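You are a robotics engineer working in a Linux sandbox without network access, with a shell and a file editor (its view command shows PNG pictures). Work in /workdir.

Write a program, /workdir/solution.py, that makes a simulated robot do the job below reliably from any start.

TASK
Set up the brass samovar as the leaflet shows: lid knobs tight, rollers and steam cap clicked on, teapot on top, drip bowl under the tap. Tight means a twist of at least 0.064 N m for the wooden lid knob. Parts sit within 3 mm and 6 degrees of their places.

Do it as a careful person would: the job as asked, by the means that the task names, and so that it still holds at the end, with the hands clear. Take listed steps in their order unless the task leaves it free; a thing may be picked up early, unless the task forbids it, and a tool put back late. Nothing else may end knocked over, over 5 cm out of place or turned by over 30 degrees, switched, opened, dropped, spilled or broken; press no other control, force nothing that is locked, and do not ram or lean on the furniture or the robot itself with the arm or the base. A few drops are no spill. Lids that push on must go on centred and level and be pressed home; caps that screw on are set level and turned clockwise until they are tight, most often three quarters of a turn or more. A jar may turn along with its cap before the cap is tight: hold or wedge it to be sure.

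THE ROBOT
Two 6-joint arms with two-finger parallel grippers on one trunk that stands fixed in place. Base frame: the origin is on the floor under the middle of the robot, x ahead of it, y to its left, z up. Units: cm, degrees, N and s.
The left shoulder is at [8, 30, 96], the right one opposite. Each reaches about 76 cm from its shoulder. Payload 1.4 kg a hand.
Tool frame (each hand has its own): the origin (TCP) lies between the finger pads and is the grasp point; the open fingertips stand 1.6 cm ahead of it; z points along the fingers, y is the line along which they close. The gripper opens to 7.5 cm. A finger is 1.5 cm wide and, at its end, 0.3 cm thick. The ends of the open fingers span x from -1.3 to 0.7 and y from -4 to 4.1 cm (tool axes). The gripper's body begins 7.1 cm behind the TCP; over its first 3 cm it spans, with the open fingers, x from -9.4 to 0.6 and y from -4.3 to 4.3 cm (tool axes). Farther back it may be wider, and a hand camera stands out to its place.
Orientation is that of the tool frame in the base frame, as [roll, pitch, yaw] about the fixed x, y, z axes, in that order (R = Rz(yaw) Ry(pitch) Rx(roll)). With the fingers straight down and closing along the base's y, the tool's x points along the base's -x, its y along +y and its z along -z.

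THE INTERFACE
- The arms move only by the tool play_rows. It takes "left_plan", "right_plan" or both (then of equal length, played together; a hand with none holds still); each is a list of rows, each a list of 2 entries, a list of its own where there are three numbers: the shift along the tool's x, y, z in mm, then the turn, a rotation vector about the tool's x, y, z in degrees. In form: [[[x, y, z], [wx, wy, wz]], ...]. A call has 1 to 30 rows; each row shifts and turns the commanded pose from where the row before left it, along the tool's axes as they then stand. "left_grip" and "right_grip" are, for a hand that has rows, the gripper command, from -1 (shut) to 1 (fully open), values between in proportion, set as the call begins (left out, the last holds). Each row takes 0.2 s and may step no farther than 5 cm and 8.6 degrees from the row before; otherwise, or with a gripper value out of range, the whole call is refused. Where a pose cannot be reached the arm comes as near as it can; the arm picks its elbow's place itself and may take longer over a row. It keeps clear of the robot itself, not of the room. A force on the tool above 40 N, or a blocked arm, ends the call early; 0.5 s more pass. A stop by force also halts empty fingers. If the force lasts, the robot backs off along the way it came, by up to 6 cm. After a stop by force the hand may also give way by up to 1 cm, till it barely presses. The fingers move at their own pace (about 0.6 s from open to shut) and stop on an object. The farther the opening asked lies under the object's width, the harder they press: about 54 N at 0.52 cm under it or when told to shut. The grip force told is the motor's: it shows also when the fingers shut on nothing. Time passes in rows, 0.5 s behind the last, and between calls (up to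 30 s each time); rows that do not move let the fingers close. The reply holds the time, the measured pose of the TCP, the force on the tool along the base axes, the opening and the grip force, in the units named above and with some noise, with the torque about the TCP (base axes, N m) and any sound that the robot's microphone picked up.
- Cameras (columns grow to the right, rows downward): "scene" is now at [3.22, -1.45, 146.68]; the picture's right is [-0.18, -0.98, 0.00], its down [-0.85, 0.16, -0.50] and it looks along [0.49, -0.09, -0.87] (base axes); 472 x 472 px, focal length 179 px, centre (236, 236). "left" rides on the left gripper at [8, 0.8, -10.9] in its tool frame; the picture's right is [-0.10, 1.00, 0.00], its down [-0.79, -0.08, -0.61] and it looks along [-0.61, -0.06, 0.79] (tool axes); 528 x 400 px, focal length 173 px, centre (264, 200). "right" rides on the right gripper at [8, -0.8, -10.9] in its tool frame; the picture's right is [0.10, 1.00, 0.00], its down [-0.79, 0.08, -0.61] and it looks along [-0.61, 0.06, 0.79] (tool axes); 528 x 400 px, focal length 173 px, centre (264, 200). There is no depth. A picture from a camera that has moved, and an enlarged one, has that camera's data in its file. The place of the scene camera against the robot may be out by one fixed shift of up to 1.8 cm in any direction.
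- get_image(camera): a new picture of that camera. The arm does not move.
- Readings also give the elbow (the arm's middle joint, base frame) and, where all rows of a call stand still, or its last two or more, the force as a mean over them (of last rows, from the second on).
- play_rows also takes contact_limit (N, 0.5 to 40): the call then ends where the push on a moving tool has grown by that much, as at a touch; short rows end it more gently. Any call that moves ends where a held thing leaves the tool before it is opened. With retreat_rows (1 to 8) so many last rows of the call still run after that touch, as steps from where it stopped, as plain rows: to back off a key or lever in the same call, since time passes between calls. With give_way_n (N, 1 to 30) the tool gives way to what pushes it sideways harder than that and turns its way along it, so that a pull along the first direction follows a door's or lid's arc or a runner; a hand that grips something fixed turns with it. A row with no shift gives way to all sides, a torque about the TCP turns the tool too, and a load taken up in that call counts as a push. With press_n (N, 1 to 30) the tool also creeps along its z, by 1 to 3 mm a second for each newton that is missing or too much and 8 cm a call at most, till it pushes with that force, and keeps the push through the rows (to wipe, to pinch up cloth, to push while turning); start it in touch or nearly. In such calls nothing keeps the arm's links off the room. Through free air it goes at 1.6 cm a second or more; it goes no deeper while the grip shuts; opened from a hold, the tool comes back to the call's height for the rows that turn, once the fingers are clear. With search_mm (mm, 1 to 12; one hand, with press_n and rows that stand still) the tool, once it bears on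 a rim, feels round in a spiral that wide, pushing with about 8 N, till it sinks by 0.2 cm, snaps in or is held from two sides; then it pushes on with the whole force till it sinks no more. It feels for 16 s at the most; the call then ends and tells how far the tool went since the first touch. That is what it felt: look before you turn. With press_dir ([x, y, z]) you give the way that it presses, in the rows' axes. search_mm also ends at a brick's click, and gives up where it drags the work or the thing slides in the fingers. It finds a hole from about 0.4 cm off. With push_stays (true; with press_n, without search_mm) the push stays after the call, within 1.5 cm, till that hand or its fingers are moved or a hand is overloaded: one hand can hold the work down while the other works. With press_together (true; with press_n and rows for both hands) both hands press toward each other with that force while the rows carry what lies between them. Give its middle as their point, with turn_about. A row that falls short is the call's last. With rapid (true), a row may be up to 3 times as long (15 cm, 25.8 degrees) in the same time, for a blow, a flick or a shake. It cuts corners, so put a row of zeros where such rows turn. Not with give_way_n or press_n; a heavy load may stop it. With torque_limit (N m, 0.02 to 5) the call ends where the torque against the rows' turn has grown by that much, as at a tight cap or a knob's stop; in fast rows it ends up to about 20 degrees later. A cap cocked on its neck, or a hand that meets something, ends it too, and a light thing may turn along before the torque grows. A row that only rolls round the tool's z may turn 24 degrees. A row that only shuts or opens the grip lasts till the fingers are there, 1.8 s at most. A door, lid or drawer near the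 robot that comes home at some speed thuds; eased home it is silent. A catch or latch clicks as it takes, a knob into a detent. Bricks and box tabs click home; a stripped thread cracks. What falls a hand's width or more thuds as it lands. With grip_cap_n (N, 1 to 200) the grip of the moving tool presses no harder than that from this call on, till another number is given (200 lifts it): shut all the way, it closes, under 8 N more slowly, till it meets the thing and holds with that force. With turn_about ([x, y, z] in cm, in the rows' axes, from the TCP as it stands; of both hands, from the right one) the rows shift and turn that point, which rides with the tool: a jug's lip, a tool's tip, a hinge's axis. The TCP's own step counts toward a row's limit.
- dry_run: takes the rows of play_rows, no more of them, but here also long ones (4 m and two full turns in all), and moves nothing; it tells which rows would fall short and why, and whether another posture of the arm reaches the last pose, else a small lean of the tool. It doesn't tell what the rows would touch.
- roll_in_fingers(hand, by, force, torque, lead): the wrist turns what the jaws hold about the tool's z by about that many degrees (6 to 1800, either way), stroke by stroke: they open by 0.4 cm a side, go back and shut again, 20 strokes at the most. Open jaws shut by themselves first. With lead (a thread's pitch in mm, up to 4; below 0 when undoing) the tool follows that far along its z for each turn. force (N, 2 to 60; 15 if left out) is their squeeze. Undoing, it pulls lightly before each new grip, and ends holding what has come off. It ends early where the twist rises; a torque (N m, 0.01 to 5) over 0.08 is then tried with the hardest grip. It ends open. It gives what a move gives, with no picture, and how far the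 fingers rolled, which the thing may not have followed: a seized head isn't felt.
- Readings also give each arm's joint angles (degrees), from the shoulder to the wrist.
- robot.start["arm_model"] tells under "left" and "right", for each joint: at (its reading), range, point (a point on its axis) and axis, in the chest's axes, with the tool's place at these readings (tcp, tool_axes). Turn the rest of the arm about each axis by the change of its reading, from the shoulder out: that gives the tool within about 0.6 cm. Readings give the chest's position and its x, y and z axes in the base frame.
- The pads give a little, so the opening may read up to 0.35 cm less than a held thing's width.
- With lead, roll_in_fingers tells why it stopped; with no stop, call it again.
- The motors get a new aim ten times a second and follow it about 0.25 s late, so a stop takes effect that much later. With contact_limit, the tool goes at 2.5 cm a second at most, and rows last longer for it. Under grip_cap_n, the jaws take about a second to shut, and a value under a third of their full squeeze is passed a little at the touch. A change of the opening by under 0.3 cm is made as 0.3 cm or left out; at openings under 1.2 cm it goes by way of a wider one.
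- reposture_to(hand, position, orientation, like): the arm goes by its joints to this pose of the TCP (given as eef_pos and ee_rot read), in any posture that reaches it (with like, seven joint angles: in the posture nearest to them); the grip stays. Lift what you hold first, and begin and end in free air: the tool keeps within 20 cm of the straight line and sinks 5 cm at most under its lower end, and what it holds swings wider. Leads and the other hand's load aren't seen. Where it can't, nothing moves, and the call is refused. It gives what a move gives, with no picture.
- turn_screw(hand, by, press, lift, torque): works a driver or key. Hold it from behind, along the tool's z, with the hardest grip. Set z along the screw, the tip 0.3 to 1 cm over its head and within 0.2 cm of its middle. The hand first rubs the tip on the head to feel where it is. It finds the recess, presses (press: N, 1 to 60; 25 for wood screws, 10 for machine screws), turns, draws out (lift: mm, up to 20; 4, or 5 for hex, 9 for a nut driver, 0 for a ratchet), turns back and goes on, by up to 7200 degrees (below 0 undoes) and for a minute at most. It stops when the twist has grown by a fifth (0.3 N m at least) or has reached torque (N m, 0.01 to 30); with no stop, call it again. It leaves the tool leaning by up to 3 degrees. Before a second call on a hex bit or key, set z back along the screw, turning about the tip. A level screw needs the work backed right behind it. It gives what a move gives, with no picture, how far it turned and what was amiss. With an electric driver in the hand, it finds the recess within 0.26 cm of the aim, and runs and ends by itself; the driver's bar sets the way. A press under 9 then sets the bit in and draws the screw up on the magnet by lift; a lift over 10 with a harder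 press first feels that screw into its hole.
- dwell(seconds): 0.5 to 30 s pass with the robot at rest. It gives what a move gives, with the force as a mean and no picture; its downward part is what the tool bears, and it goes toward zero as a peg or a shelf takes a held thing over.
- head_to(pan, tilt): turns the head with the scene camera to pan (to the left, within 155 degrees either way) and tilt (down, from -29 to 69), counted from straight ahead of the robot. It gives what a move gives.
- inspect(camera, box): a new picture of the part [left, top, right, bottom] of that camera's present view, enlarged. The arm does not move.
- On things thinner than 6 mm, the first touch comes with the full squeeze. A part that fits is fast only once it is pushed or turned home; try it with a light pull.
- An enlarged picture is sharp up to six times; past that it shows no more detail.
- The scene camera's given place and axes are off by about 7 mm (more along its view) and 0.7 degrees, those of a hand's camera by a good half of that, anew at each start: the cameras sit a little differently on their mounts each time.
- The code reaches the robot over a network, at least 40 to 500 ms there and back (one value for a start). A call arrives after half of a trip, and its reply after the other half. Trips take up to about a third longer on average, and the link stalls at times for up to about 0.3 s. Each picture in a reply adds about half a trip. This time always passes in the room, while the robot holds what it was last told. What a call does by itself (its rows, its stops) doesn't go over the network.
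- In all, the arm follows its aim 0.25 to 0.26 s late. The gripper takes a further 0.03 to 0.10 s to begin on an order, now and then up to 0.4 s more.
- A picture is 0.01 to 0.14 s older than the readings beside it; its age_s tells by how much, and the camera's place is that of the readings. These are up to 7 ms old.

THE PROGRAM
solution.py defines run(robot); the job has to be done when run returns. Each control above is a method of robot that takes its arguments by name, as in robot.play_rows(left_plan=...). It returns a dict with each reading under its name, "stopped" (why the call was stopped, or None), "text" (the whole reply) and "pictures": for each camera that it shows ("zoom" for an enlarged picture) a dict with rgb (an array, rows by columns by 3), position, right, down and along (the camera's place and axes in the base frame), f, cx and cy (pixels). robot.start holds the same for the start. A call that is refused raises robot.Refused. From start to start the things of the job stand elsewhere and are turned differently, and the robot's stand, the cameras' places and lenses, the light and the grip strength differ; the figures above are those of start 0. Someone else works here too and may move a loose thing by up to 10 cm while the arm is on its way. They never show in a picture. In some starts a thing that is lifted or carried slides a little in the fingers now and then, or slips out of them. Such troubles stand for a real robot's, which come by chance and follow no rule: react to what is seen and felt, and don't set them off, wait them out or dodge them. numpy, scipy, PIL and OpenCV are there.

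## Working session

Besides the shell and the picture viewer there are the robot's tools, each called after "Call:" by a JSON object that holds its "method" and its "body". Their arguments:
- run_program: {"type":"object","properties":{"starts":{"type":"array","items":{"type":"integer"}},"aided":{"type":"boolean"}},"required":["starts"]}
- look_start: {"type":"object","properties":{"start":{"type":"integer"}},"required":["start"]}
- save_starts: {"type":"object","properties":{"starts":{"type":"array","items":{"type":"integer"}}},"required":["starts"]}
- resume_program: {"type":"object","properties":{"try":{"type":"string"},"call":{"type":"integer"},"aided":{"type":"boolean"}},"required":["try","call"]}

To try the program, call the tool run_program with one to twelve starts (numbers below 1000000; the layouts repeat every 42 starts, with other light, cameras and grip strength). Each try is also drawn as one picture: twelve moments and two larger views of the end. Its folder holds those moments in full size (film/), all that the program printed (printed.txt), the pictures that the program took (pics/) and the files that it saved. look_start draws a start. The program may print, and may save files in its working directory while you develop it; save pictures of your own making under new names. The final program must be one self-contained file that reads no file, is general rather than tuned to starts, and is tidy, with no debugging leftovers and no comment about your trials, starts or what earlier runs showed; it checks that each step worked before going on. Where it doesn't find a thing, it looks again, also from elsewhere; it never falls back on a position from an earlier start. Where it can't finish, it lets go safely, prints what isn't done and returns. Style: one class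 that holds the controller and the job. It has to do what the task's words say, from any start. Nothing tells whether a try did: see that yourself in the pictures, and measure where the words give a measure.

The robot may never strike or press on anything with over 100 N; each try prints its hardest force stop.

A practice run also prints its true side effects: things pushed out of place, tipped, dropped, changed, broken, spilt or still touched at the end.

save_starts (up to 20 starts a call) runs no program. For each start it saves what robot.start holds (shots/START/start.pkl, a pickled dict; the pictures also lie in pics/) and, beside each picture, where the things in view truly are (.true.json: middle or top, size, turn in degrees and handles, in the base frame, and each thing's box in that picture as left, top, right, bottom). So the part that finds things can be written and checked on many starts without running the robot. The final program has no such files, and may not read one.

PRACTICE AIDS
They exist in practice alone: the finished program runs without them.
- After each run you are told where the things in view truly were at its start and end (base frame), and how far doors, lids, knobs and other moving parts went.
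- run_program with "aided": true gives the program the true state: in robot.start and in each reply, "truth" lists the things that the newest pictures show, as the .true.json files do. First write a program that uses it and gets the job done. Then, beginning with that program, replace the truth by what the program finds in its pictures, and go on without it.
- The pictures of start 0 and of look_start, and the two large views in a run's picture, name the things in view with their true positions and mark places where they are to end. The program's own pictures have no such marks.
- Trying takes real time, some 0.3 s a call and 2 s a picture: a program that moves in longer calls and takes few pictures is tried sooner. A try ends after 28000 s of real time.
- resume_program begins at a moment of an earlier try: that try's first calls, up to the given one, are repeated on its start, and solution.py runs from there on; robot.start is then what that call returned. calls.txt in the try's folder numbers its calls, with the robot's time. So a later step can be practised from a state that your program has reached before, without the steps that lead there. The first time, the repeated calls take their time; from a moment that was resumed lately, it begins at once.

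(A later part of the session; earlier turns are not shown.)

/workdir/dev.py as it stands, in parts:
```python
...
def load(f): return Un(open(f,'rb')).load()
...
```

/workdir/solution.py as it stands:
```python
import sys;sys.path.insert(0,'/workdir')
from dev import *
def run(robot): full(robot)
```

Call:
{"method": "run_program", "body": {"starts": [0,2,3,5], "aided": true}}

```text
start 0: the program ran to its end; ended at 2470 s after 1608 calls; force stops 1, the hardest at 109 N; side effects: none; picture: runs/036_start0/film.png
truly, at the start (base frame, cm): brass charcoal samovar middle [53.0, -8.0, 84.3], turned -90.0 degrees; brass ring lid middle [50.0, 13.3, 76.2], turned 20.0 degrees; brass tap key middle [62.8, 25.3, 77.0], turned -145.0 degrees; flue cap middle [53.9, -28.4, 76.2], turned 178.0 degrees; brass crown middle [42.7, -30.0, 78.0], turned 178.0 degrees; little blue teapot middle [46.1, -52.2, 77.5], turned -25.0 degrees; little teapot lid middle [37.2, -19.4, 75.9], turned -63.0 degrees; brass drip bowl middle [53.6, -36.2, 76.5], turned 178.0 degrees; wooden lid knob middle [54.7, 30.2, 76.2], turned 116.0 degrees; wooden handle roller middle [43.7, 24.7, 75.8], turned 90.0 degrees; wooden lid knob middle [35.8, 32.0, 75.2], turned -167.0 degrees; wooden handle roller middle [53.5, 24.7, 75.8], turned 90.0 degrees; small steam cap middle [50.0, -23.1, 75.7], turned 178.0 degrees; striped cutting board middle [48.5, 19.5, 75.3], turned 0.0 degrees; dark green enamel board middle [47.9, -34.8, 74.5], turned 178.0 degrees
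truly, at the end (base frame, cm): brass charcoal samovar middle [56.9, -5.3, 84.3], turned -107.0 degrees; brass ring lid middle [60.2, -6.2, 91.8], turned -125.0 degrees; brass tap key middle [50.6, -9.7, 74.7], turned 72.0 degrees; flue cap middle [53.9, -28.4, 76.2], turned 178.0 degrees; brass crown middle [42.7, -30.0, 78.0], turned 178.0 degrees; little blue teapot middle [46.1, -52.2, 77.5], turned -25.0 degrees; little teapot lid middle [37.2, -19.4, 75.9], turned -63.0 degrees; brass drip bowl middle [53.6, -36.2, 76.5], turned 178.0 degrees; wooden lid knob middle [57.6, -10.0, 92.9], turned 77.0 degrees; wooden handle roller middle [57.5, -15.3, 89.0], turned 73.0 degrees; wooden lid knob middle [62.9, -2.4, 92.9], turned 120.0 degrees; wooden handle roller middle [62.9, 2.7, 89.0], turned 73.0 degrees; small steam cap middle [50.0, -23.1, 75.7], turned 178.0 degrees
truly, parts that move: noodle machine crank turns from 0 (shut) to 360 (open) degrees: 0 at the start, 0 to 0 on the way, 0 at the end
calls 1608 t 2470 real 3315 troubles 22 | Not done: set the right knob, set the steam cap, set the flue cap, set the crown, set the teapot, set the teapot lid, set the drip bowl, check it all

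start 2: the program ran to its end; ended at 607 s after 374 calls; force stops 0; side effects: brass tap key is still touched; picture: runs/036_start2/film.png
truly, at the start (base frame, cm): brass charcoal samovar middle [52.3, -9.5, 84.3], turned -93.0 degrees; brass ring lid middle [49.5, 12.5, 76.2], turned 22.0 degrees; brass tap key middle [45.8, 33.5, 77.0], turned -101.0 degrees; flue cap middle [54.3, -28.9, 76.2], turned 180.0 degrees; brass crown middle [44.4, -31.8, 78.0], turned -64.0 degrees; little blue teapot middle [48.9, -51.2, 78.2], turned 120.0 degrees; little teapot lid middle [36.7, -16.8, 75.4], turned -33.0 degrees; brass drip bowl middle [54.3, -36.7, 76.5], turned 180.0 degrees; wooden lid knob middle [36.1, 29.0, 75.2], turned 108.0 degrees; wooden handle roller middle [42.8, 23.7, 75.8], turned 92.0 degrees; wooden lid knob middle [56.5, 32.3, 76.2], turned 90.0 degrees; wooden handle roller middle [52.6, 24.0, 75.8], turned 92.0 degrees; small steam cap middle [48.9, -22.3, 75.7], turned -1.0 degrees; striped cutting board middle [47.8, 18.6, 75.3], turned 2.0 degrees; dark green enamel board middle [48.5, -35.5, 74.5], turned 180.0 degrees
truly, at the end (base frame, cm): brass charcoal samovar middle [52.6, -10.0, 84.3], turned -88.0 degrees; brass ring lid middle [49.5, 12.5, 76.2], turned 22.0 degrees; brass tap key middle [45.1, -8.9, 90.5], turned -88.0 degrees; flue cap middle [54.3, -28.9, 76.2], turned 180.0 degrees; brass crown middle [44.4, -31.8, 78.0], turned -64.0 degrees; little blue teapot middle [48.9, -51.2, 78.2], turned 120.0 degrees; little teapot lid middle [36.7, -16.8, 75.4], turned -33.0 degrees; brass drip bowl middle [54.3, -36.7, 76.5], turned 180.0 degrees; wooden handle roller middle [56.3, -19.2, 89.0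], turned 92.0 degrees; wooden handle roller middle [55.7, -0.4, 89.0], turned 92.0 degrees; small steam cap middle [48.9, -22.3, 75.7], turned -1.0 degrees; dark green enamel board middle [48.5, -35.5, 74.5], turned 180.0 degrees; striped cutting board middle [47.8, 18.6, 75.3], turned 2.0 degrees
truly, parts that move: noodle machine crank turns from 0 (shut) to 360 (open) degrees: 0 at the start, 0 to 0 on the way, 0 at the end
calls 374 t 607 real 790 troubles 13 | The left hand is not clear: the tap key lies badly in the fingers.

start 3: the program ran to its end; ended at 2255 s after 1238 calls; force stops 0; side effects: none; picture: runs/036_start3/film.png
truly, at the start (base frame, cm): brass charcoal samovar middle [38.4, 0.5, 84.3], turned -91.0 degrees; brass ring lid middle [35.0, 23.3, 76.2], turned 20.0 degrees; brass tap key middle [24.0, 46.4, 77.0], turned 18.0 degrees; flue cap middle [38.4, -18.7, 76.2], turned -179.0 degrees; brass crown middle [27.8, -24.0, 78.0], turned -179.0 degrees; little blue teapot middle [29.5, -41.3, 78.2], turned 157.0 degrees; little teapot lid middle [24.2, -16.4, 76.4], turned -173.0 degrees; brass drip bowl middle [37.1, -25.3, 76.5], turned -87.0 degrees; wooden lid knob middle [31.4, 41.7, 76.2], turned -123.0 degrees; wooden handle roller middle [28.7, 34.7, 75.8], turned 90.0 degrees; wooden lid knob middle [36.3, 47.8, 75.2], turned -71.0 degrees; wooden handle roller middle [38.5, 34.7, 75.8], turned 90.0 degrees; small steam cap middle [36.9, -14.0, 75.7], turned -53.0 degrees; dark green enamel board middle [32.8, -25.5, 74.5], turned -179.0 degrees; striped cutting board middle [33.5, 29.5, 75.3], turned 0.0 degrees
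truly, at the end (base frame, cm): brass charcoal samovar middle [38.6, 0.6, 84.3], turned -91.0 degrees; brass ring lid middle [42.1, 0.5, 91.8], turned -90.0 degrees; brass tap key middle [32.2, 0.7, 84.6], turned -84.0 degrees; flue cap middle [42.1, 0.6, 95.2], turned 129.0 degrees; brass crown middle [42.7, 32.7, 78.0], turned 111.0 degrees; little blue teapot middle [29.5, -41.3, 78.2], turned 157.0 degrees; little teapot lid middle [24.2, -16.4, 76.4], turned -173.0 degrees; brass drip bowl middle [37.1, -25.3, 76.5], turned -87.0 degrees; wooden lid knob middle [42.1, -4.1, 92.9], turned 112.0 degrees; wooden handle roller middle [41.9, -8.8, 89.0], turned 88.0 degrees; wooden lid knob middle [42.2, 5.1, 92.9], turned -107.0 degrees; wooden handle roller middle [42.1, 10.0, 89.0], turned 89.0 degrees; striped cutting board middle [33.5, 29.5, 75.3], turned 0.0 degrees
truly, parts that move: noodle machine crank turns from 0 (shut) to 360 (open) degrees: 0 at the start, 0 to 0 on the way, 0 at the end
calls 1238 t 2255 real 2959 troubles 9 | Not done: set the crown, set the teapot, set the teapot lid, set the drip bowl, check it all over.

start 5: the program ran to its end; ended at 1160 s after 694 calls; force stops 0; side effects: none; picture: runs/036_start5/film.png
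truly, at the start (base frame, cm): brass charcoal samovar middle [51.0, -7.4, 84.3], turned -87.0 degrees; brass ring lid middle [50.0, 13.3, 76.2], turned 20.0 degrees; brass tap key middle [47.2, 39.1, 77.0], turned 113.0 degrees; flue cap middle [46.7, -23.1, 76.2], turned -97.0 degrees; brass crown middle [42.7, -41.3, 78.0], turned -63.0 degrees; little blue teapot middle [47.8, -54.1, 77.5], turned -9.0 degrees; little teapot lid middle [39.7, -25.9, 76.4], turned 176.0 degrees; brass drip bowl middle [54.3, -36.7, 76.5], turned 180.0 degrees; wooden lid knob middle [36.0, 31.1, 75.2], turned 170.0 degrees; wooden handle roller middle [43.7, 24.7, 75.8], turned 90.0 degrees; wooden lid knob middle [60.5, 38.1, 75.2], turned 116.0 degrees; wooden handle roller middle [53.5, 24.7, 75.8], turned 90.0 degrees; small steam cap middle [54.8, -22.7, 75.7], turned 69.0 degrees; striped cutting board middle [48.5, 19.5, 75.3], turned 0.0 degrees; dark green enamel board middle [48.5, -35.5, 74.5], turned 180.0 degrees
truly, at the end (base frame, cm): brass charcoal samovar middle [51.4, -7.4, 84.3], turned -81.0 degrees; brass ring lid middle [56.7, 6.3, 75.9], turned -175.0 degrees; brass tap key middle [45.1, -8.5, 84.6], turned 104.0 degrees; flue cap middle [46.7, -23.1, 76.2], turned -97.0 degrees; brass crown middle [42.7, -41.3, 78.0], turned -63.0 degrees; little blue teapot middle [47.8, -54.1, 77.5], turned -9.0 degrees; little teapot lid middle [39.7, -25.9, 76.4], turned 176.0 degrees; brass drip bowl middle [54.3, -36.7, 76.5], turned 180.0 degrees; wooden lid knob middle [61.3, 6.5, 76.8], turned -31.0 degrees; wooden handle roller middle [56.2, -16.2, 89.0], turned 99.0 degrees; wooden handle roller middle [53.2, 2.4, 89.0], turned 99.0 degrees
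truly, parts that move: noodle machine crank turns from 0 (shut) to 360 (open) degrees: 0 at the start, 0 to 0 on the way, 0 at the end
calls 694 t 1159 real 1436 troubles 9 | Not done: set the left knob, set the right knob, set the steam cap, set the flue cap, set the crown, set the teapot, set the teapot lid, set the drip
```

```bash
cd /workdir; ls -la --time-style=full-iso runs/036_start*/log.txt runs/036_start*/solution.py; for s in 2 5; do echo == $s; cut -c1-170 runs/036_start$s/log.txt; done
```

```text
-rw-r--r-- 1 agent agent 10708 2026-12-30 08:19:18.196039282 +0000 runs/036_start0/log.txt
-rw-r--r-- 1 agent agent    87 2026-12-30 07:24:03.368067883 +0000 runs/036_start0/solution.py
-rw-r--r-- 1 agent agent  4577 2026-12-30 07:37:13.319918577 +0000 runs/036_start2/log.txt
-rw-r--r-- 1 agent agent    87 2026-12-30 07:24:03.482973024 +0000 runs/036_start2/solution.py
-rw-r--r-- 1 agent agent  8007 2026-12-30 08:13:14.732021906 +0000 runs/036_start3/log.txt
-rw-r--r-- 1 agent agent    87 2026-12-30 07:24:03.357067656 +0000 runs/036_start3/solution.py
-rw-r--r-- 1 agent agent  6287 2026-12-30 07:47:53.455949180 +0000 runs/036_start5/log.txt
-rw-r--r-- 1 agent agent    87 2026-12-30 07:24:03.391586858 +0000 runs/036_start5/solution.py
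== 2
CK 31 begin t=53 cpu=14
  35 pick handle roller left tilt 28 grip 1.7 1.15
  54 present tilt 31 in hand [-0.19 -0.01  0.25]
  57 watch [0.68, 0.68] [-0.02 -0.09  1.67] d 0.25 rot [0.3 0. ] true [-0.09  9.39 16.7 ] y87 t17 err [ 0.1 -0.1 -0. ]
  67 enter 1.0 True [-0.14  0.07 -0.03] F [-0.6, -0.1, 0.4] rot [0.9 0. ] bias [ 0.  -0.2  0.2 -0.2  0.1  0.1]
  69 HEARD snap [np.float64(0.5), np.float64(0.0)]
  79 sits True [0.71, 0.83, 0.71] [ 0.02 -0.03  0.02] [0.4 0. ] true [-0.09  9.49 15.  ] y87 t16 err [ 0.1 -0.1  0. ]
CK 80 left roller t=123 cpu=20
  87 pick handle roller right tilt 68 grip 1.7 1.15
  106 watch [0.67, 0.54] [1.04 0.53 1.97] d 0.24 rot [1. 0.] true [ 1.06 -8.68 17.  ] y88 t2 err [-0.  -0.1 -0. ]
  106 present tilt 71 in hand [ 0.15  0.   -0.07]
  119 enter 1.0 True [-0.14 -0.   -0.02] F [-2.3, -0.8, 0.6] rot [1. 0.] bias [ 0.1 -0.3  0.1 -0.2 -0.  -0.1]
  133 pull False
Trouble: the right roller does not click.
  142 samovar moved [ 0.13 -0.09  1.51] err [-0.93 -0.56  0.03]
  142 recovered; loose: lid(49,12,t1) teapot(48,-51,t15) crown(43,-32,t0) bowl(53,-37,t0) lid(36,-17,t0) cap(53,-29,t1) key(45,33,t1) knob(56,32,t2) knob(35,28,t0) cap(48
  150 present tilt 71 in hand [ 0.16 -0.   -0.16]
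  158 enter 1.0 True [ 0.05  0.07 -0.01] F [-1.3, -0.4, 2.4] rot [2.6 0. ] bias [-0.  -0.1 -0.2  0.1 -0.  -0. ]
  172 pull False
Trouble: the right roller does not click.
Trouble: no clear way for the right arm.
  185 samovar moved [ 0.1  -0.07  1.64] err [-0.95 -0.52 -0.33]
  185 recovered; loose: lid(49,12,t1) teapot(48,-51,t15) crown(43,-32,t0) bowl(53,-37,t0) lid(36,-17,t0) cap(53,-29,t1) key(45,33,t1) knob(56,32,t2) knob(35,28,t0) cap(48
  193 watch [0.72, 0.6] [-0.29 -0.02  2.16] d 0.36 rot [0.2 0. ] true [-0.26 -9.46 17.1 ] y91 t0 err [-0.   0.   0.1]
  193 present tilt 71 in hand [ 0.17  0.01 -0.19]
  210 enter 1.0 True [-0.08 -0.02 -0.01] F [-0.8, 0.3, 1.0] rot [0.7 0. ] bias [ 0.  -0.  -0.   0.  -0.1  0. ]
  214 watch [0.0, 0.61] [ 0.03 -0.05 -0.03] d 0.15 rot [0.5 0. ] true [-0.06 -9.46 15.  ] y90 t0 err [ 0.1  0.  -0. ]
  223 pull False
Trouble: the right roller does not click.
  234 hold 0.27 w1.58 [0.01 0.02 0.04] [-0.2  0.3  0. ]
  242 sight 0.31 moved [0.33 0.04 0.07] 0 err [ 0.6 -0.7  0.1]
  246 samovar moved [ 0.09 -0.07  1.39] err [-0.96 -0.43  0.06]
  256 recovered; loose: lid(49,12,t1) teapot(48,-51,t15) crown(43,-32,t0) bowl(53,-37,t0) lid(36,-17,t0) cap(53,-29,t1) roller(40,-10,t92) key(45,33,t1) knob(56,32,t2) kn
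  256 pick handle roller right tilt 32 grip 1.7 1.15
  260 sight 0.34 moved [-0.52  0.21 -0.07] 0 err [ 0.1 -0.1  0. ]
  275 watch [0.66, 0.61] [-0.21 -0.16  2.88] d 0.29 rot [0.4 0. ] true [-0.23 -9.52 17.9 ] y92 t0 err [ 0. -0. -0.]
  275 present tilt 29 in hand [-0.13  0.    0.01]
  290 enter 1.0 True [-0.08  0.11  0.02] F [-1.3, 0.1, -0.2] rot [1.5 0. ] bias [-0.  -0.3  0.1 -0.3  0.  -0. ]
  303 HEARD snap [np.float64(0.0), np.float64(20.0)]
  311 sits True [0.74, 0.71, 0.75] [ 0.03  0.   -0.05] [0.1 0. ] true [-0.02 -9.32 15.  ] y92 t0 err [ 0.1 -0.1 -0. ]
CK 312 right roller t=519 cpu=74
  318 pick tap key left tilt 37 grip 3.66 0.4
  337 present tilt 36 in hand [0.24 0.01 0.52]
Trouble: out of the left arm's reach.
  346 recovered; loose: lid(49,12,t1) teapot(48,-51,t15) crown(43,-32,t0) bowl(53,-37,t0) lid(36,-17,t0) cap(53,-29,t1) knob(56,32,t2) knob(35,28,t0) cap(48,-23,t0)
Trouble: the tap key lies badly in the fingers.
Trouble: the tap key lies badly in the fingers.
  355 recovered; loose: lid(49,12,t1) teapot(48,-51,t15) crown(43,-32,t0) bowl(53,-37,t0) lid(36,-17,t0) cap(53,-29,t1) knob(56,32,t2) knob(35,28,t0) cap(48,-23,t0)
Trouble: the tap key lies badly in the fingers.
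Trouble: the tap key lies badly in the fingers.
  362 recovered; loose: lid(49,12,t1) teapot(48,-51,t15) crown(43,-32,t0) bowl(53,-37,t0) lid(36,-17,t0) cap(53,-29,t1) knob(56,32,t2) knob(35,28,t0) cap(48,-23,t0)
Trouble: the tap key lies badly in the fingers.
Trouble: the tap key lies badly in the fingers.
  369 recovered; loose: lid(49,12,t1) teapot(48,-51,t15) crown(43,-32,t0) bowl(53,-37,t0) lid(36,-17,t0) cap(53,-29,t1) knob(56,32,t2) knob(35,28,t0) cap(48,-23,t0)
Trouble: the tap key lies badly in the fingers.
Trouble: the tap key lies badly in the fingers.
Not done: set the tap key, set the ring lid, set the left knob, set the right knob, set the steam cap, set the flue cap, set the crown, set the teapot, set the teapot lid
The left hand is not clear: the tap key lies badly in the fingers.
== 5
CK 31 begin t=56 cpu=14
  35 pick handle roller left tilt 20 grip 1.7 1.15
  53 watch [0.57, 0.63] [-0.3   0.16  2.35] d 0.25 rot [1.5 0. ] true [-0.4   9.56 17.4 ] y93 t30 err [ 0.1  0.  -0. ]
  53 present tilt 34 in hand [-0.03  0.01 -0.04]
  65 enter 1.0 True [-0.06  0.01 -0.08] F [-0.2, 0.7, 0.9] rot [1.5 0. ] bias [-0.  -0.2  0.2 -0.4  0.   0. ]
  72 HEARD snap [np.float64(8.0), np.float64(0.0)]
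  80 sits True [0.65, 0.59, 0.63] [-0.02 -0.02  0.02] [0.5 0. ] true [-0.01  9.34 15.  ] y93 t31 err [-0.   0.1  0. ]
CK 81 left roller t=129 cpu=20
  88 pick handle roller right tilt 75 grip 1.7 1.15
  92 sight 0.50 moved [ 0.46 -0.17  0.13] 0 err [ 0.4 -0.1  0.1]
  94 sight 0.34 moved [0.2  0.14 0.15] 0 t0 err [0.7 0.  0.2]
  110 present tilt 75 in hand [ 0.7   0.01 -0.27]
  122 enter 1.0 True [ 0.03 -0.03  0.06] F [-0.9, -0.4, -0.6] rot [1.2 0. ] bias [ 0.   0.2 -0.  -0.5  0.1  0.1]
  126 watch [0.44, 0.63] [0.23 0.06 0.04] d 0.28 rot [1.1 0. ] true [ 0.01 -9.39 15.  ] y93 t1 err [0.2 0.  0. ]
  130 HEARD snap [np.float64(0.0), np.float64(10.0)]
  138 sits True [0.64, 0.63, 0.0] [-0.03 -0.03 -0.01] [1.1 0. ] true [ 0.01 -9.39 15.  ] y93 t1 err [-0. -0. -0.]
CK 139 right roller t=228 cpu=27
  145 pick tap key left tilt 30 grip 3.66 0.4
  163 present tilt 30 in hand [0.06 0.01 0.12]
  167 enter 2.1 True [-0.09  0.11  1.11] F [0.8, -0.6, 0.5] rot [1.4 0.1] bias [-0.  -0.2 -0.2 -0.1  0.   0. ]
  178 sits True [0.36, 0.48, 0.37] [ 0.04 -0.03  0.02] [0.4 0.7] true [-9.81 -0.06 10.6 ] y93 t0 err [0.  0.1 0.1]
CK 179 tap key t=299 cpu=34
  186 pick ring lid left tilt 55 grip 5.4 1.1
  196 hold 0.30 w5.32 [ 0.04  0.   -0.18] [-0.7 -1.5 -0.3]
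  204 present tilt 52 in hand [ 0.19  0.02 -0.09]
  209 watch [0.38, 0.57] [0.03 0.14 3.21] d 0.29 rot [0.9 0.2] true [-0.09  0.13 21.  ] y-87 t1 err [ 0.1 -0.   0. ]
  228 enter 3.5 True [0.04 0.15 2.41] F [3.5, -2.2, -1.0] rot [0.4 0.8] bias [-0.1 -0.7 -0.  -1.2 -0.1  0.1]
  245 enter 0.65 True [0.04 0.09 0.07] F [-2.2, -0.1, -1.4] rot [2.2 0.8] bias [-0.1 -0.7 -0.  -1.3 -0.3  0.1]
  256 sits True [0.57, 0.57, 0.72] [0.04 0.09 0.02] [0.1 0.2] true [ 0.01  0.12 17.8 ] y-87 t0 err [ 0. -0.  0.]
CK 257 ring lid t=426 cpu=44
  264 pick lid knob left tilt 37 grip 2.15 1.1
  283 present tilt 37 in hand [-0.17 -0.01  0.32]
  300 enter 1.0 True [-0.01 -0.12  0.13] F [-0.7, 0.9, 3.9] rot [0.4 0. ] bias [-0.1 -0.4  0.9 -0.7 -0.1 -0. ]
  311 sits True [0.56, 0.52, 0.6] [-0.02  0.    0.25] [0.2 0. ] true [-0.05  4.73 19.1 ] y54 t0 err [-0.  -0.1  0.1]
  315 lid turn 0.3 true [-0.09  0.13 17.8 ] y-87 t0 err [ 0.1 -0.   0. ]
  367 samovar moved [0.56 0.1  6.04] err [ 2.07 -0.38  0.05]
  369 lid turn 9.2 true [-0.05  0.08 17.8 ] y-72 t0 err [0. 0. 0.]
  384 lid turn 10.4 true [-0.05  0.08 17.8 ] y-71 t0 err [-0.  0.  0.]
  395 screw turned 0 drag None true [-0.95  4.57 18.9 ] y108 t0 err [0.  0.  0.3]
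Trouble: the left knob does not sit right.
  415 recovered; loose: teapot(50,-54,t0) crown(45,-41,t0) bowl(56,-37,t0) lid(42,-26,t0) cap(49,-23,t1) knob(55,-3,t0) knob(63,38,t1) cap(57,-23,t0)
  415 pick lid knob left tilt 37 grip 2.15 1.1
  436 watch [0.45, 0.23] [ 0.58 -0.1   3.47] d 0.18 rot [7.8 0. ] true [-0.62  4.12 22.4 ] y60 t10 err [ 0. -0.  0.]
  436 present tilt 53 in hand [ 0.09 -0.01  0.42]
  441 watch [0.32, 0.54] [ 0.43 -0.3   3.26] d 0.55 rot [16.1  0. ] true [-0.67  4.43 22.1 ] y61 t19 err [-0.1 -0.1  0.1]
  468 enter 1.0 True [ 1.03  0.71 -0.94] F [-6.6, 4.0, 3.3] rot [19.  0.] bias [ 0.1  1.7 -0.   0.4  1.2  0. ]
  472 watch [0.33, 0.14] [ 1.32  0.92 -0.69] d 0.7 rot [10.8  0. ] true [ 0.24  5.09 18.3 ] y50 t50 err [ 0.1  0.2 -0. ]
  479 sits False [0.49, 0.26, 0.0] [ 1.28  0.7  -0.63] [18.1  0. ] true [ 0.33  5.03 18.4 ] y51 t48 err [-0.1  0.2 -0.1]
Trouble: the left knob does not sit right.
  491 samovar moved [-0.31  0.16  0.32] err [ 2.04 -0.56 -0.6 ]
  501 recovered; loose: teapot(50,-54,t0) crown(45,-41,t0) bowl(56,-37,t0) lid(42,-26,t0) cap(49,-23,t1) knob(57,-2,t19) knob(63,38,t1) cap(57,-23,t0)
  501 pick lid knob right tilt 35 grip 2.15 1.1
  503 HEARD thud [np.float64(0.0), np.float64(0.0)]
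  505 sight 0.23 moved [-0.65  0.15 -0.79] 7 err [-8.6 -6.9 14.7]
Trouble: out of the right arm's reach.
  524 recovered; loose: teapot(50,-54,t0) crown(45,-41,t0) bowl(56,-37,t0) lid(42,-26,t0) cap(49,-23,t1) knob(56,-2,t34) knob(63,38,t1) cap(57,-23,t0)
  524 pick lid knob left tilt 34 grip 2.15 1.1
Trouble: the lid knob is not where it seemed.
  547 recovered; loose: teapot(50,-54,t0) crown(45,-41,t0) bowl(56,-37,t0) lid(42,-26,t0) cap(49,-23,t1) knob(63,38,t1) cap(57,-23,t0) knob(65,7,t87)
  552 pick lid knob left tilt 37 grip 2.15 1.1
  571 watch [0.45, 0.6] [-0.36 -0.23  2.43] d 0.41 rot [0.7 0. ] true [-1.13  4.1  21.2 ] y4 t2 err [0.  0.  0.1]
  571 present tilt 37 in hand [-0.21 -0.01  0.07]
  574 watch [0.48, 0.61] [-0.18 -0.01  1.69] d 0.22 rot [1. 0.] true [-0.9   4.26 20.5 ] y1 t2 err [-0.  0.  0.]
  583 enter 1.0 True [-0.1  -0.02 -0.07] F [-2.5, 1.6, 0.0] rot [1.2 0. ] bias [ 0.  -0.3  0.1 -0.3  0.1 -0. ]
  587 watch [0.4, 0.49] [-0.81  1.12 -0.76] d 0.71 rot [15.8  0. ] true [-1.01  4.89 17.7 ] y3 t4 err [-0.   0.1  0.2]
  594 sits False [0.06, 0.22, 0.18] [-0.79  1.04 -1.07] [12.3  0. ] true [0.65 3.81 8.1 ] y-144 t87 err [-1.7  1.2  9.5]
Trouble: the left knob does not sit right.
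  616 recovered; loose: teapot(50,-54,t0) crown(45,-41,t0) bowl(56,-37,t0) lid(42,-26,t0) cap(49,-23,t1) knob(55,-2,t13) cap(57,-23,t0) knob(65,7,t87)
  616 pick lid knob left tilt 39 grip 2.15 1.1
Trouble: the lid knob is not where it seemed.
  638 recovered; loose: teapot(50,-54,t0) crown(45,-41,t0) bowl(56,-37,t0) lid(42,-26,t0) cap(49,-23,t1) cap(57,-23,t0) knob(65,7,t87)
Trouble: the lid knob is not where it seemed.
  661 recovered; loose: teapot(50,-54,t0) crown(45,-41,t0) bowl(56,-37,t0) lid(42,-26,t0) cap(49,-23,t1) cap(57,-23,t0) knob(65,7,t88)
Trouble: the lid knob is not where it seemed.
  684 recovered; loose: teapot(50,-54,t0) crown(45,-41,t0) bowl(56,-37,t0) lid(42,-26,t0) cap(49,-23,t1) cap(57,-23,t0) knob(65,7,t87)
Trouble: the lid knob is not where it seemed.
Not done: set the left knob, set the right knob, set the steam cap, set the flue cap, set the crown, set the teapot, set the teapot lid, set the drip bowl, check it all o
```

```bash
cd /workdir; for s in 0 3; do echo == $s; grep -v "present\|  watch\|[0-9] watch" runs/036_start$s/log.txt | sed 's/recovered.*/recovered/; s/F \[.*bias.*//; s/np.float64//g' | cut -c1-150 ; done
```

```text
== 0
CK 31 begin t=56 cpu=13
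  35 pick handle roller left tilt 30 grip 1.7 1.15
  47 hold 0.28 w1.62 [-0.46 -0.    0.24] [-0.1 -0.4 -0.1]
  68 enter 1.0 True [-0.06  0.05 -0.05] 
  77 HEARD snap [(12.0), (0.0)]
  85 sits True [0.62, 0.8, 0.59] [ 0.02 -0.02  0.  ] [0.5 0. ] true [ 0.   9.4 15. ] y90 t15 err [ 0. -0.  0.]
CK 86 left roller t=140 cpu=20
Trouble: the handle roller is not where it seemed.
  110 recovered
  141 pick handle roller right tilt 74 grip 1.7 1.15
  144 sight 0.47 moved [0.64 0.02 0.16] 0 t0 err [0.7 0.1 0.2]
Trouble: the handle roller is not where it seemed.
  166 recovered
Trouble: no handle roller is in sight.
  271 recovered
Trouble: no handle roller is in sight.
  375 recovered
Trouble: no handle roller is in sight.
  478 recovered
Trouble: no handle roller is in sight.
  581 recovered
  586 pick handle roller left tilt 3 grip 1.7 1.15
  607 sight 0.54 moved [-0.17 -0.24 -0.07] 0 err [ 0.  -0.1 -0. ]
  607 pick handle roller right tilt 19 grip 1.7 1.15
  634 enter 1.0 True [-0.07 -0.01  0.08] 
  639 HEARD snap [(0.0), (4.0)]
  647 sits True [0.67, 0.68, 0.76] [ 0.03  0.02 -0.03] [0.7 0. ] true [ 0.  -9.4 15. ] y90 t15 err [ 0.  0. -0.]
CK 648 right roller t=846 cpu=114
  654 pick tap key left tilt 37 grip 3.66 0.4
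  687 enter 2.1 True [-0.04  0.02  0.96] 
  698 sits False [0.3, 0.37, 0.4] [0.03 0.01 0.08] [0.3 4.4] true [-9.8  0.  10.6] y-86 t0 err [0.  0.  0.1]
Trouble: the tap key does not sit right.
  720 recovered
  720 pick tap key left tilt 75 grip 0.42 0.6
  724 sight 0.58 moved [-0.01  0.52  0.2 ] 0 err [-0.   0.5  0.3]
  726 sight 0.55 moved [-0.02  0.28 -0.18] 0 err [-0.   0.8  0.1]
  753 enter 2.1 True [-0.07  0.07  1.11] 
  764 sits True [0.61, 0.28, 0.0] [-0.02  0.06  0.2 ] [1. 0.] true [-9.8  0.  10.6] y-91 t0 err [-0.1  0.   0.2]
CK 765 tap key t=1030 cpu=127
  772 pick ring lid right tilt 50 grip 5.4 1.1
Trouble: the ring lid lies badly in the fingers.
  786 recovered
Trouble: the ring lid lies badly in the fingers.
  805 samovar moved [-0.02 -0.18  0.05] err [ 0.33 -2.58 -0.61]
  815 recovered
  815 pick ring lid right tilt 35 grip 5.4 1.1
  850 enter 3.5 True [-0.09  0.05  2.19] 
  863 enter 0.65 True [-0.07  0.    0.1 ] 
  874 sits True [0.54, 0.55, 0.59] [-0.07 -0.03 -0.  ] [0.3 0.1] true [-0.1 -0.1 17.8] y-90 t0 err [0.  0.1 0. ]
CK 875 ring lid t=1213 cpu=147
  881 pick lid knob left tilt 45 grip 2.15 1.1
  923 enter 1.0 True [ 1.12 -0.83 -0.03] 
  934 sits False [0.5, 0.67, 0.6] [ 0.86 -0.81  0.01] [0.3 0. ] true [ 0.7  3.9 18.9] y156 t0 err [-0.  -0.1  0. ]
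Trouble: the left knob does not sit right.
  954 recovered
  954 pick lid knob left tilt 60 grip 2.15 1.1
  958 sight 0.49 moved [-0.02  0.25  0.06] 0 err [-0.1  0.2  0.1]
Trouble: out of the left arm's reach.
  976 recovered
  976 pick lid knob left tilt 54 grip 2.15 1.1
Trouble: out of the left arm's reach.
  998 recovered
  998 pick lid knob left tilt 59 grip 2.15 1.1
  1041 enter 1.0 True [0.01 0.01 0.07] 
  1052 sits True [0.27, 0.58, 0.0] [ 0.04 -0.02  0.17] [2. 0.] true [-0.2  4.7 19.1] y143 t0 err [ 0.  -0.1  0.1]
  1056 lid turn 2.2 true [-0.1  0.1 17.8] y-88 t0 err [ 0.1 -0.1  0.1]
  1064 samovar moved [-0.04  0.16 -0.17] err [ 0.36 -2.47 -0.85]
  1147 screw turned 1125 drag 0.46 true [ 0.6  4.5 18.9] y142 t0 err [-0.5  0.1  0.1]
  1150 lid turn -8.5 true [-0.1  0.  17.8] y-99 t0 err [ 0. -0.  0.]
Trouble: the left knob is not tight yet.
  1168 recovered
  1170 lid turn -7.9 true [-0.1  0.  17.8] y-99 t0 err [ 0. -0. -0.]
  1172 lid turn -8.2 true [-0.1  0.  17.8] y-99 t0 err [ 0. -0. -0.]
  1187 lid turn 0.5 true [-0.1 -0.1 17.8] y-90 t0 err [0. 0. 0.]
  1207 screw turned 1180 drag 1.08 true [ 0.98  4.62 18.9 ] y130 t0 err [-1.1 -0.   0. ]
  1208 samovar moved [ 0.15 -0.09  1.1 ] err [ 0.45 -2.42 -0.7 ]
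  1210 lid turn -11.3 true [ 0.    0.14 17.8 ] y-101 t0 err [-0.  -0.1  0. ]
  1213 sits True [0.59, 0.61] [-0.   -0.    0.01] [1.3 0. ] true [ 0.98  4.62 18.9 ] y130 t0 err [-0.1 -0.   0. ]
  1216 lid turn -11.4 true [ 0.    0.14 17.8 ] y-101 t0 err [-0.1 -0.1  0. ]
  1229 lid turn -3.4 true [-0.1   0.04 17.8 ] y-93 t0 err [-0.  -0.1  0. ]
  1243 lid turn 0.3 true [-0.1   0.04 17.8 ] y-89 t0 err [-0. -0.  0.]
CK 1244 left knob t=1837 cpu=178
  1248 pick lid knob left tilt 0 grip 2.15 1.1
  1267 pick lid knob right tilt 38 grip 2.15 1.1
  1273 sight 0.45 moved [-0.19 -0.27  0.05] 0 err [-0.3 -0.2  0.1]
  1308 enter 1.0 True [0.06 0.03 0.24] 
  1319 sits True [0.59, 0.49, 0.64] [0.01 0.   0.26] [0.2 0. ] true [ 0.02 -4.46 19.1 ] y103 t0 err [-0. -0.  0.]
  1323 lid turn -0.4 true [ 0.1   0.14 17.8 ] y-89 t0 err [-0.1 -0.   0. ]
  1361 samovar moved [-0.22 -0.14 -1.32] err [ 0.47 -2.46 -0.97]
  1363 lid turn 10.9 true [-0.1  0.  17.8] y-80 t0 err [ 0.  0. -0.]
  1378 lid turn 7.7 true [ 0.  -0.1 17.8] y-82 t0 err [-0.  0. -0.]
  1396 lid turn 8.2 true [ 0.1  0.  17.8] y-82 t0 err [-0.   0.  -0.1]
  1408 lid turn 8.1 true [ 0.  -0.1 17.8] y-81 t0 err [-0.   0.  -0.1]
  1442 lid turn -10.3 true [ 0.1  -0.06 17.8 ] y-99 t0 err [-0.   0.1 -0.1]
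  1461 screw turned 1275 drag 0.59 true [-1.88 -4.33 18.9 ] y80 t0 err [ 1.2 -0.2  0. ]
  1464 lid turn -24.1 true [-0.   -0.16 17.8 ] y-113 t0 err [ 0.   0.1 -0. ]
Trouble: the right knob is not tight yet.
  1482 recovered
  1484 lid turn -24.4 true [-0.   -0.16 17.8 ] y-113 t0 err [ 0.   0.1 -0.1]
  1486 lid turn -24.5 true [-0.   -0.16 17.8 ] y-113 t0 err [ 0.   0.  -0.1]
  1500 lid turn -2.3 true [ 0.1  -0.06 17.8 ] y-91 t0 err [-0.  0.  0.]
  1514 lid turn -0.2 true [ 0.1  -0.06 17.8 ] y-89 t0 err [-0.   0.   0.1]
  1539 screw turned 1350 drag 0.61 true [-1.38 -4.34 18.9 ] y85 t0 err [ 1.4 -0.3  0. ]
  1542 lid turn -20.1 true [ 0.1   0.04 17.8 ] y-109 t0 err [-0.  0.  0.]
Trouble: the right knob is not tight yet.
  1560 recovered
  1562 lid turn -20.3 true [ 0.1   0.04 17.8 ] y-109 t0 err [-0. -0. -0.]
  1564 lid turn -20.4 true [ 0.1   0.04 17.8 ] y-109 t0 err [-0. -0. -0.]
Trouble: the right arm was stopped: stopped in row 1 (right hand): the force on the tool passed its limit at 109 N (the readings are from after the st
Trouble: the samovar is not where it was.
Trouble: the samovar is not where it was.
Trouble: the samovar is not where it was.
Trouble: the samovar is not where it was.
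Trouble: the samovar is not where it was.
Trouble: the samovar is not where it was.
Not done: set the right knob, set the steam cap, set the flue cap, set the crown, set the teapot, set the teapot lid, set the drip bowl, check it all 
== 3
CK 31 begin t=66 cpu=15
  35 pick handle roller left tilt 3 grip 1.7 1.15
  69 HEARD snap [(0.0), (0.0)]
  69 enter 1.0 True [-0.08  0.07  0.  ] 
  81 sits True [0.66, 0.68, 0.7] [-0.06 -0.    0.06] [1.3 0. ] true [-0.06  9.46 15.  ] y89 t15 err [-0.  -0.1  0.1]
CK 82 left roller t=153 cpu=21
  89 pick handle roller left tilt 7 grip 1.7 1.15
  108 sight 0.53 moved [ 0.09  0.28 -0.07] 0 err [ 0.2  0.  -0. ]
  108 pick handle roller left tilt 24 grip 1.7 1.15
  111 sight 0.23 moved [0.33 0.28 0.05] 1 t0 err [0.5 0.3 0. ]
  113 sight 0.38 moved [-0.54 -0.38 -0.02] 0 err [-0.  -0.1  0. ]
  143 enter 1.0 True [-0.07 -0.01  0.12] 
  154 HEARD snap [(16.0), (0.0)]
  162 sits True [0.71, 0.62, 0.59] [-0.06  0.02  0.07] [0.8 0. ] true [-0.04 -9.34 15.  ] y88 t1 err [-0.  -0.   0.1]
CK 163 right roller t=326 cpu=43
  170 pick tap key left tilt 21 grip 3.66 0.4
  204 enter 2.1 True [-0.07  0.14  1.16] 
  215 sits True [0.38, 0.47, 0.38] [0.02 0.07 0.06] [0.4 0.1] true [-9.8   0.09 10.6 ] y-91 t0 err [ 0.  -0.   0.1]
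CK 216 tap key t=428 cpu=50
  223 pick ring lid left tilt 20 grip 5.4 1.1
  252 enter 3.5 True [-0.03  0.13  2.06] 
  266 enter 0.65 True [ 0.07  0.02 -0.  ] 
  277 sits True [0.59, 0.53, 0.73] [ 0.09 -0.06  0.02] [0.2 0.5] true [ 0.1  -0.04 17.8 ] y-92 t0 err [-0. -0.  0.]
CK 278 ring lid t=545 cpu=61
  284 pick lid knob left tilt 15 grip 2.15 1.1
  320 enter 1.0 True [-0.    0.03  0.17] 
  331 sits True [0.44, 0.6, 0.84] [-0.05 -0.06  0.26] [2. 0.] true [ 0.12  4.66 19.1 ] y-116 t0 err [ 0.  -0.1  0.1]
  335 lid turn -0.7 true [ 0.1   0.06 17.8 ] y-92 t0 err [-0.  -0.1  0. ]
  414 samovar moved [ 0.06  0.13 -0.95] err [-1.34  0.32  0.07]
  426 screw turned 1125 drag 0.77 true [ 0.74  4.65 18.9 ] y-119 t0 err [-0.9  0.1  0.1]
  429 lid turn -10.3 true [-0.    0.12 17.8 ] y-102 t0 err [-0.1 -0.1  0. ]
  432 sits True [0.5, 0.72] [-0.02  0.02 -0.01] [0.9 0. ] true [ 0.74  4.65 18.9 ] y-119 t0 err [-0.  -0.1 -0. ]
  435 lid turn -10.3 true [-0.    0.12 17.8 ] y-102 t0 err [-0.1 -0.1 -0. ]
  447 lid turn -2.0 true [-0.1   0.12 17.8 ] y-94 t0 err [ 0.  -0.1  0. ]
CK 448 left knob t=918 cpu=80
  452 pick lid knob left tilt 22 grip 2.15 1.1
  486 enter 1.0 True [-0.04  0.1   0.14] 
  497 sits True [0.55, 0.54, 0.68] [0.08 0.01 0.27] [0.6 0. ] true [-0.04 -4.59 19.1 ] y113 t0 err [-0.1  0.   0.1]
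  501 lid turn -1.0 true [-0.1   0.02 17.8 ] y-92 t0 err [-0.   0.   0.1]
  568 samovar moved [ 0.12 -0.03  0.63] err [-1.33  0.33  0.07]
  604 screw turned 1180 drag 1.06 true [-1.63 -4.17 18.9 ] y89 t0 err [ 1.5 -0.3  0. ]
  607 lid turn -21.7 true [ 0.1   0.16 17.8 ] y-113 t0 err [-0.  -0.1 -0. ]
  610 sits True [0.56, 0.64] [ 0.01 -0.02 -0.03] [1.3 0. ] true [-1.63 -4.17 18.9 ] y89 t0 err [ 0.  -0.  -0.1]
  613 lid turn -21.6 true [ 0.1   0.16 17.8 ] y-113 t0 err [ 0.1 -0.1 -0.1]
  625 lid turn 0.4 true [ 0.1   0.06 17.8 ] y-90 t0 err [ 0.  -0.1  0. ]
CK 626 right knob t=1304 cpu=100
  630 pick steam cap right tilt 37 grip 1.5 1.1
  661 enter 0.8 True [0.13 0.   0.11] 
  673 HEARD snap [(0.0), (18.0)]
  681 sits True [0.74, 0.64, 0.08] [ 0.07  0.01 -0.01] [1.6 0. ] true [-4.5  -0.02 18.5 ] y-136 t0 err [ 0.1 -0.  -0. ]
  685 lid turn 0.3 true [ 0.1   0.06 17.8 ] y-90 t0 err [ 0.  -0.1  0. ]
  693 sits True [0.44, 0.77] [-0.07  0.08  0.12] [2.1 0.8] true [-9.7  -0.01 10.6 ] y-92 t0 err [-0.1  0.   0.2]
CK 694 steam cap t=1423 cpu=109
  701 pick flue cap right tilt 20 grip 1.55 1.1
  726 enter 0.6 True [ 0.    0.04 -0.04] 
  737 sits True [0.56, 0.59, 0.62] [ 0.01  0.07 -0.05] [0.6 0. ] true [-0.    0.06 21.2 ] y129 t0 err [ 0. -0.  0.]
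CK 738 flue cap t=1511 cpu=117
  744 pick crown left tilt 25 grip 0.37 1.1
  756 hold 0.03 w0.75 [-0.06  0.04  0.07] [ 0.5 -8.9  0.6]
Trouble: the crown lies badly in the fingers.
Trouble: the left arm did not follow.
  770 hold 0.02 w0.23 [-0.3  -0.01 -0.22] [-8.4  1.9  0.2]
Trouble: the crown is not where it seemed.
  800 recovered
  805 pick crown left tilt 25 grip 0.37 1.1
  814 hold 0.02 w0.25 [-1.07 -0.03  0.3 ] [ 2.9 -1.8 -1.6]
  818 hold 0.03 w0.25 [-1.02 -0.03  0.4 ] [-2.   6.2  1. ]
  844 enter 3.75 True [-0.09  0.09  2.66] 
  859 enter 1.3 True [-0.15  0.11  0.21] 
  866 HEARD thud [(0.0), (0.0)]
  870 sits False [0.07, 0.15, 0.12] [ 0.91 -0.47  0.12] [9.3 0. ] true [ 0.14 32.17  4.  ] y111 t91 err [  0.5 -32.3  16.9]
Trouble: the crown does not sit right.
  889 recovered
  889 pick crown right tilt 25 grip 0.37 1.1
Trouble: the crown is not where it seemed.
  912 recovered
Trouble: the crown is not where it seemed.
  934 recovered
Trouble: no crown is in sight.
  1039 recovered
Trouble: no crown is in sight.
  1145 recovered
Trouble: no crown is in sight.
Not done: set the crown, set the teapot, set the teapot lid, set the drip bowl, check it all over.
```

```bash
cd /workdir; grep "109 N" runs/036_start0/log.txt | cut -c1-600; sed -n '1562,1580p' runs/036_start0/calls.txt | cut -c1-260; cat lg.py; python3 - <<'E'
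import pickle,numpy as np
np.set_printoptions(precision=1,suppress=True,linewidth=200)
L=pickle.load(open('runs/036_start0/log.pk','rb'))
for l in L:
    if 1562<=l['n']<=1580: print(l['n'],l['h'][0],'r',l['r'],'c-r',l['c']-l['r'],'F',l['F'],'w',l['w'],'t',l['t'])
E
```

```text
Trouble: the right arm was stopped: stopped in row 1 (right hand): the force on the tool passed its limit at 109 N (the readings are from after the stop); the commanded pose is now the measured one.
1562 2409.7 s inspect
1563 2410.2 s inspect
1564 2410.7 s inspect
1565 2418.1 s play_rows
1566 2419.1 s play_rows
1567 2419.3 s get_image
1568 2422.3 s play_rows
1569 2423.6 s play_rows
1570 2427.2 s play_rows
1571 2429.8 s play_rows
1572 2432.1 s play_rows
1573 2432.9 s play_rows
1574 2433.8 s reposture_to
1575 2434.0 s inspect
1576 2435.2 s reposture_to
1577 2436.5 s play_rows
1578 2437.4 s reposture_to
1579 2438.8 s play_rows
1580 2441.3 s play_rows
"""lg.py RUN from to : joint log"""
import sys,pickle,numpy as np
np.set_printoptions(precision=2,suppress=True,linewidth=200,floatmode='fixed',sign=' ')
L=pickle.load(open(f'/workdir/runs/{sys.argv[1]}/log.pk','rb'));pc={}
for l in L:
    h=l['h']
    if int(sys.argv[2])<=l['n']<=int(sys.argv[3]): print(l['n'],h[0],'dr',l['r']-l['r0'],'c-r',l['c']-l['r'],'dc',l['c']-pc.get(h,l['c']),'raw-r',l['raw']-l['r'],'p',round(l['push'],1))
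    pc[h]=l['c']
1566 r r [ 11.9  40.5  57.7  55.3  58.7 -40.2] c-r [ 0.2  1.  -0.9 -0.3 -0.5 -0.2] F [-3.3, -0.8, -1.0] w 3.17 t 2419.1
1568 r r [ 12.1  39.4  64.5  49.2  58.9 -39.6] c-r [ 0.2 -0.8  0.3 -0.5  0.4  0.2] F [3.4, -0.1, 0.6] w 3.17 t 2422.3
1569 r r [ 12.   39.5  64.5  49.3  58.8 -39.7] c-r [ 0.1 -0.1 -0.1 -0.   0.1  0.1] F [1.0, -0.9, 0.1] w 2.37 t 2423.6
1570 r r [ 11.6  45.2  55.5  54.9  58.1 -40.3] c-r [-0.6  0.8 -0.8 -0.9 -0.1 -0.7] F [-5.5, 1.2, -1.1] w 2.39 t 2427.2
1571 r r [ 11.4  47.8  51.2  57.3  58.3 -40.6] c-r [-0.7  0.7 -0.9 -1.2  0.5 -0.7] F [-4.6, 0.7, -1.6] w 2.39 t 2429.8
1572 r r [ 11.1  48.8  49.3  58.2  57.4 -41. ] c-r [-0.5  0.5 -0.5 -2.5  0.4 -0.4] F [-2.7, 0.2, 0.2] w 2.39 t 2432.1
1574 r r [ 10.8  48.2  49.1  60.4  57.  -41.1] c-r [ 0.1 -0.  -0.   0.   0.   0.1] F [-1.4, -0.1, -1.0] w 2.71 t 2433.8
1577 l r [-66.7  -7.8  91.   77.8  91.4  -3.2] c-r [0. 0. 0. 0. 0. 0.] F [0.1, -0.2, -0.1] w 6.11 t 2436.5
1579 r r [ 10.8  48.2  49.2  60.4  57.  -41.1] c-r [ 0.   0.  -0.1  0.   0.   0. ] F [0.1, 0.6, -0.6] w 3.7 t 2438.8
1580 r r [ 10.   50.2  38.3  70.5  56.7 -42. ] c-r [-0.3  0.3 -0.3  0.5 -0.6 -0.4] F [-1.3, 0.0, 0.0] w 3.7 t 2441.3
```

View /workdir/runs/036_start0/film.png

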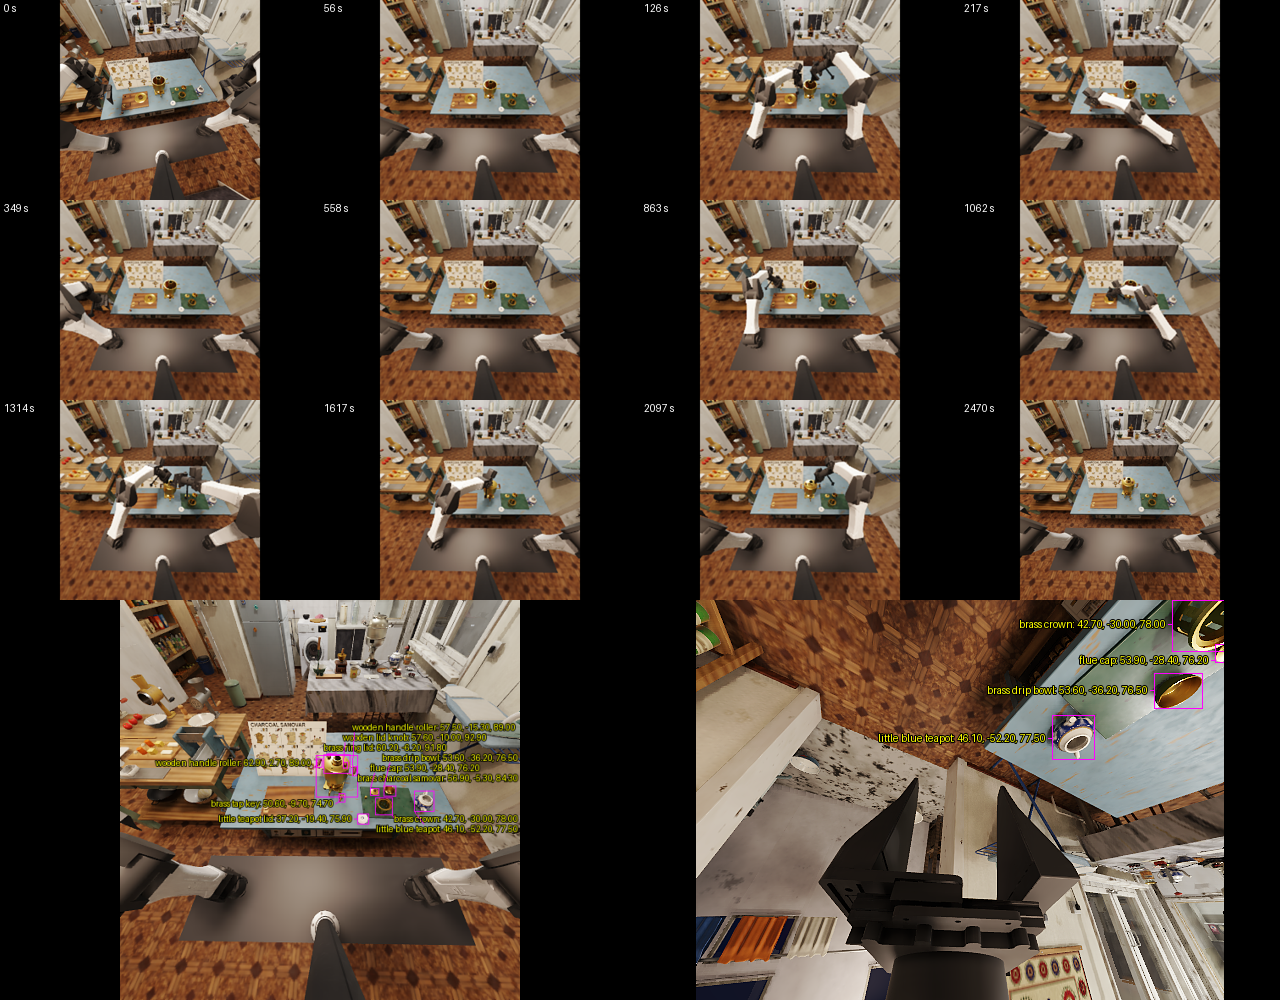

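```bash
cd /workdir; for r in 029 032 034; do echo == $r; grep -n -B4 -A3 "passed its limit" runs/${r}_start0/printed.txt | cut -c1-210; done; ls runs/036_start0/pics | tail -30 | tr '\n' ' '
```

```text
== 029
13-    try: super().play(arm,commands,opening,**o)
14-         
15-  File "/workdir/tmp/full.py", line 1079, in play
16-    raise Failed(f'the {arm.name} arm was stopped: {trouble}')
17:dv.Failed: the left arm was stopped: stopped in row 1 (left hand): the force on the tool passed its limit at 40 N (the readings are from after the stop); the commanded pose is now the measured one
18-
== 032
12-    try: super().play(arm,commands,opening,**o)
13-         
14-  File "/workdir/tmp/full.py", line 1079, in play
15-    raise Failed(f'the {arm.name} arm was stopped: {trouble}')
16:dv.Failed: the left arm was stopped: stopped in row 17 (left hand): the force on the tool passed its limit at 40 N (the readings are from after the stop); the commanded pose is now the measured one
17-
== 034
7-  319 lid turn -1.7 true [-0.1  0.  17.8] y-91 t0 err [ 0.  -0.1  0. ]
8-  344 lid turn -3.1 true [ 0.  -0.1 17.8] y-92 t0 err [-0. -0. -0.]
9-  359 lid turn -3.5 true [ 0.  -0.1 17.8] y-93 t0 err [-0. -0. -0.]
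10-  370 screw turned 600 true [ 0.12  4.56 19.4 ] y-30 t2 err [ 0.  -0.  -0.3]
11:Trouble: the left arm was stopped: stopped in row 7 (left hand): the force on the tool passed its limit at 40 N (the readings are from after the stop); the commanded pose is now the measured one.
12-  379 samovar moved [-0.38 -0.33 -1.4 ] err [ 0.52 -2.38 -1.03]
13-  389 recovered; loose: [('teapot', [47.0, -55.0], 2), ('crown', [43.0, -32.0], 0), ('drip bowl', [54.0, -39.0], 0), ('teapot lid', [38.0, -22.0], 18), ('flue cap', [54.0, -31.0], 1), ('lid knob', [56.0, 28.
14-  391 lid turn 0.9 true [ 0.1   0.06 17.8 ] y-92 t0 err [-0.  -0.1 -0. ]
953_zoom.json 953_zoom.png 954_zoom.json 954_zoom.png 956_zoom.json 956_zoom.png 957_zoom.json 957_zoom.png 963_zoom.json 963_zoom.png 964_zoom.json 964_zoom.png 968_zoom.json 968_zoom.png 969_zoom.json 969_zoom.png 982_zoom.json 982_zoom.png 983_zoom.json 983_zoom.png 988_zoom.json 988_zoom.png 989_zoom.json 989_zoom.png 990_zoom.json 990_zoom.png 991_zoom.json 991_zoom.png 992_zoom.json 992_zoom.png 
```

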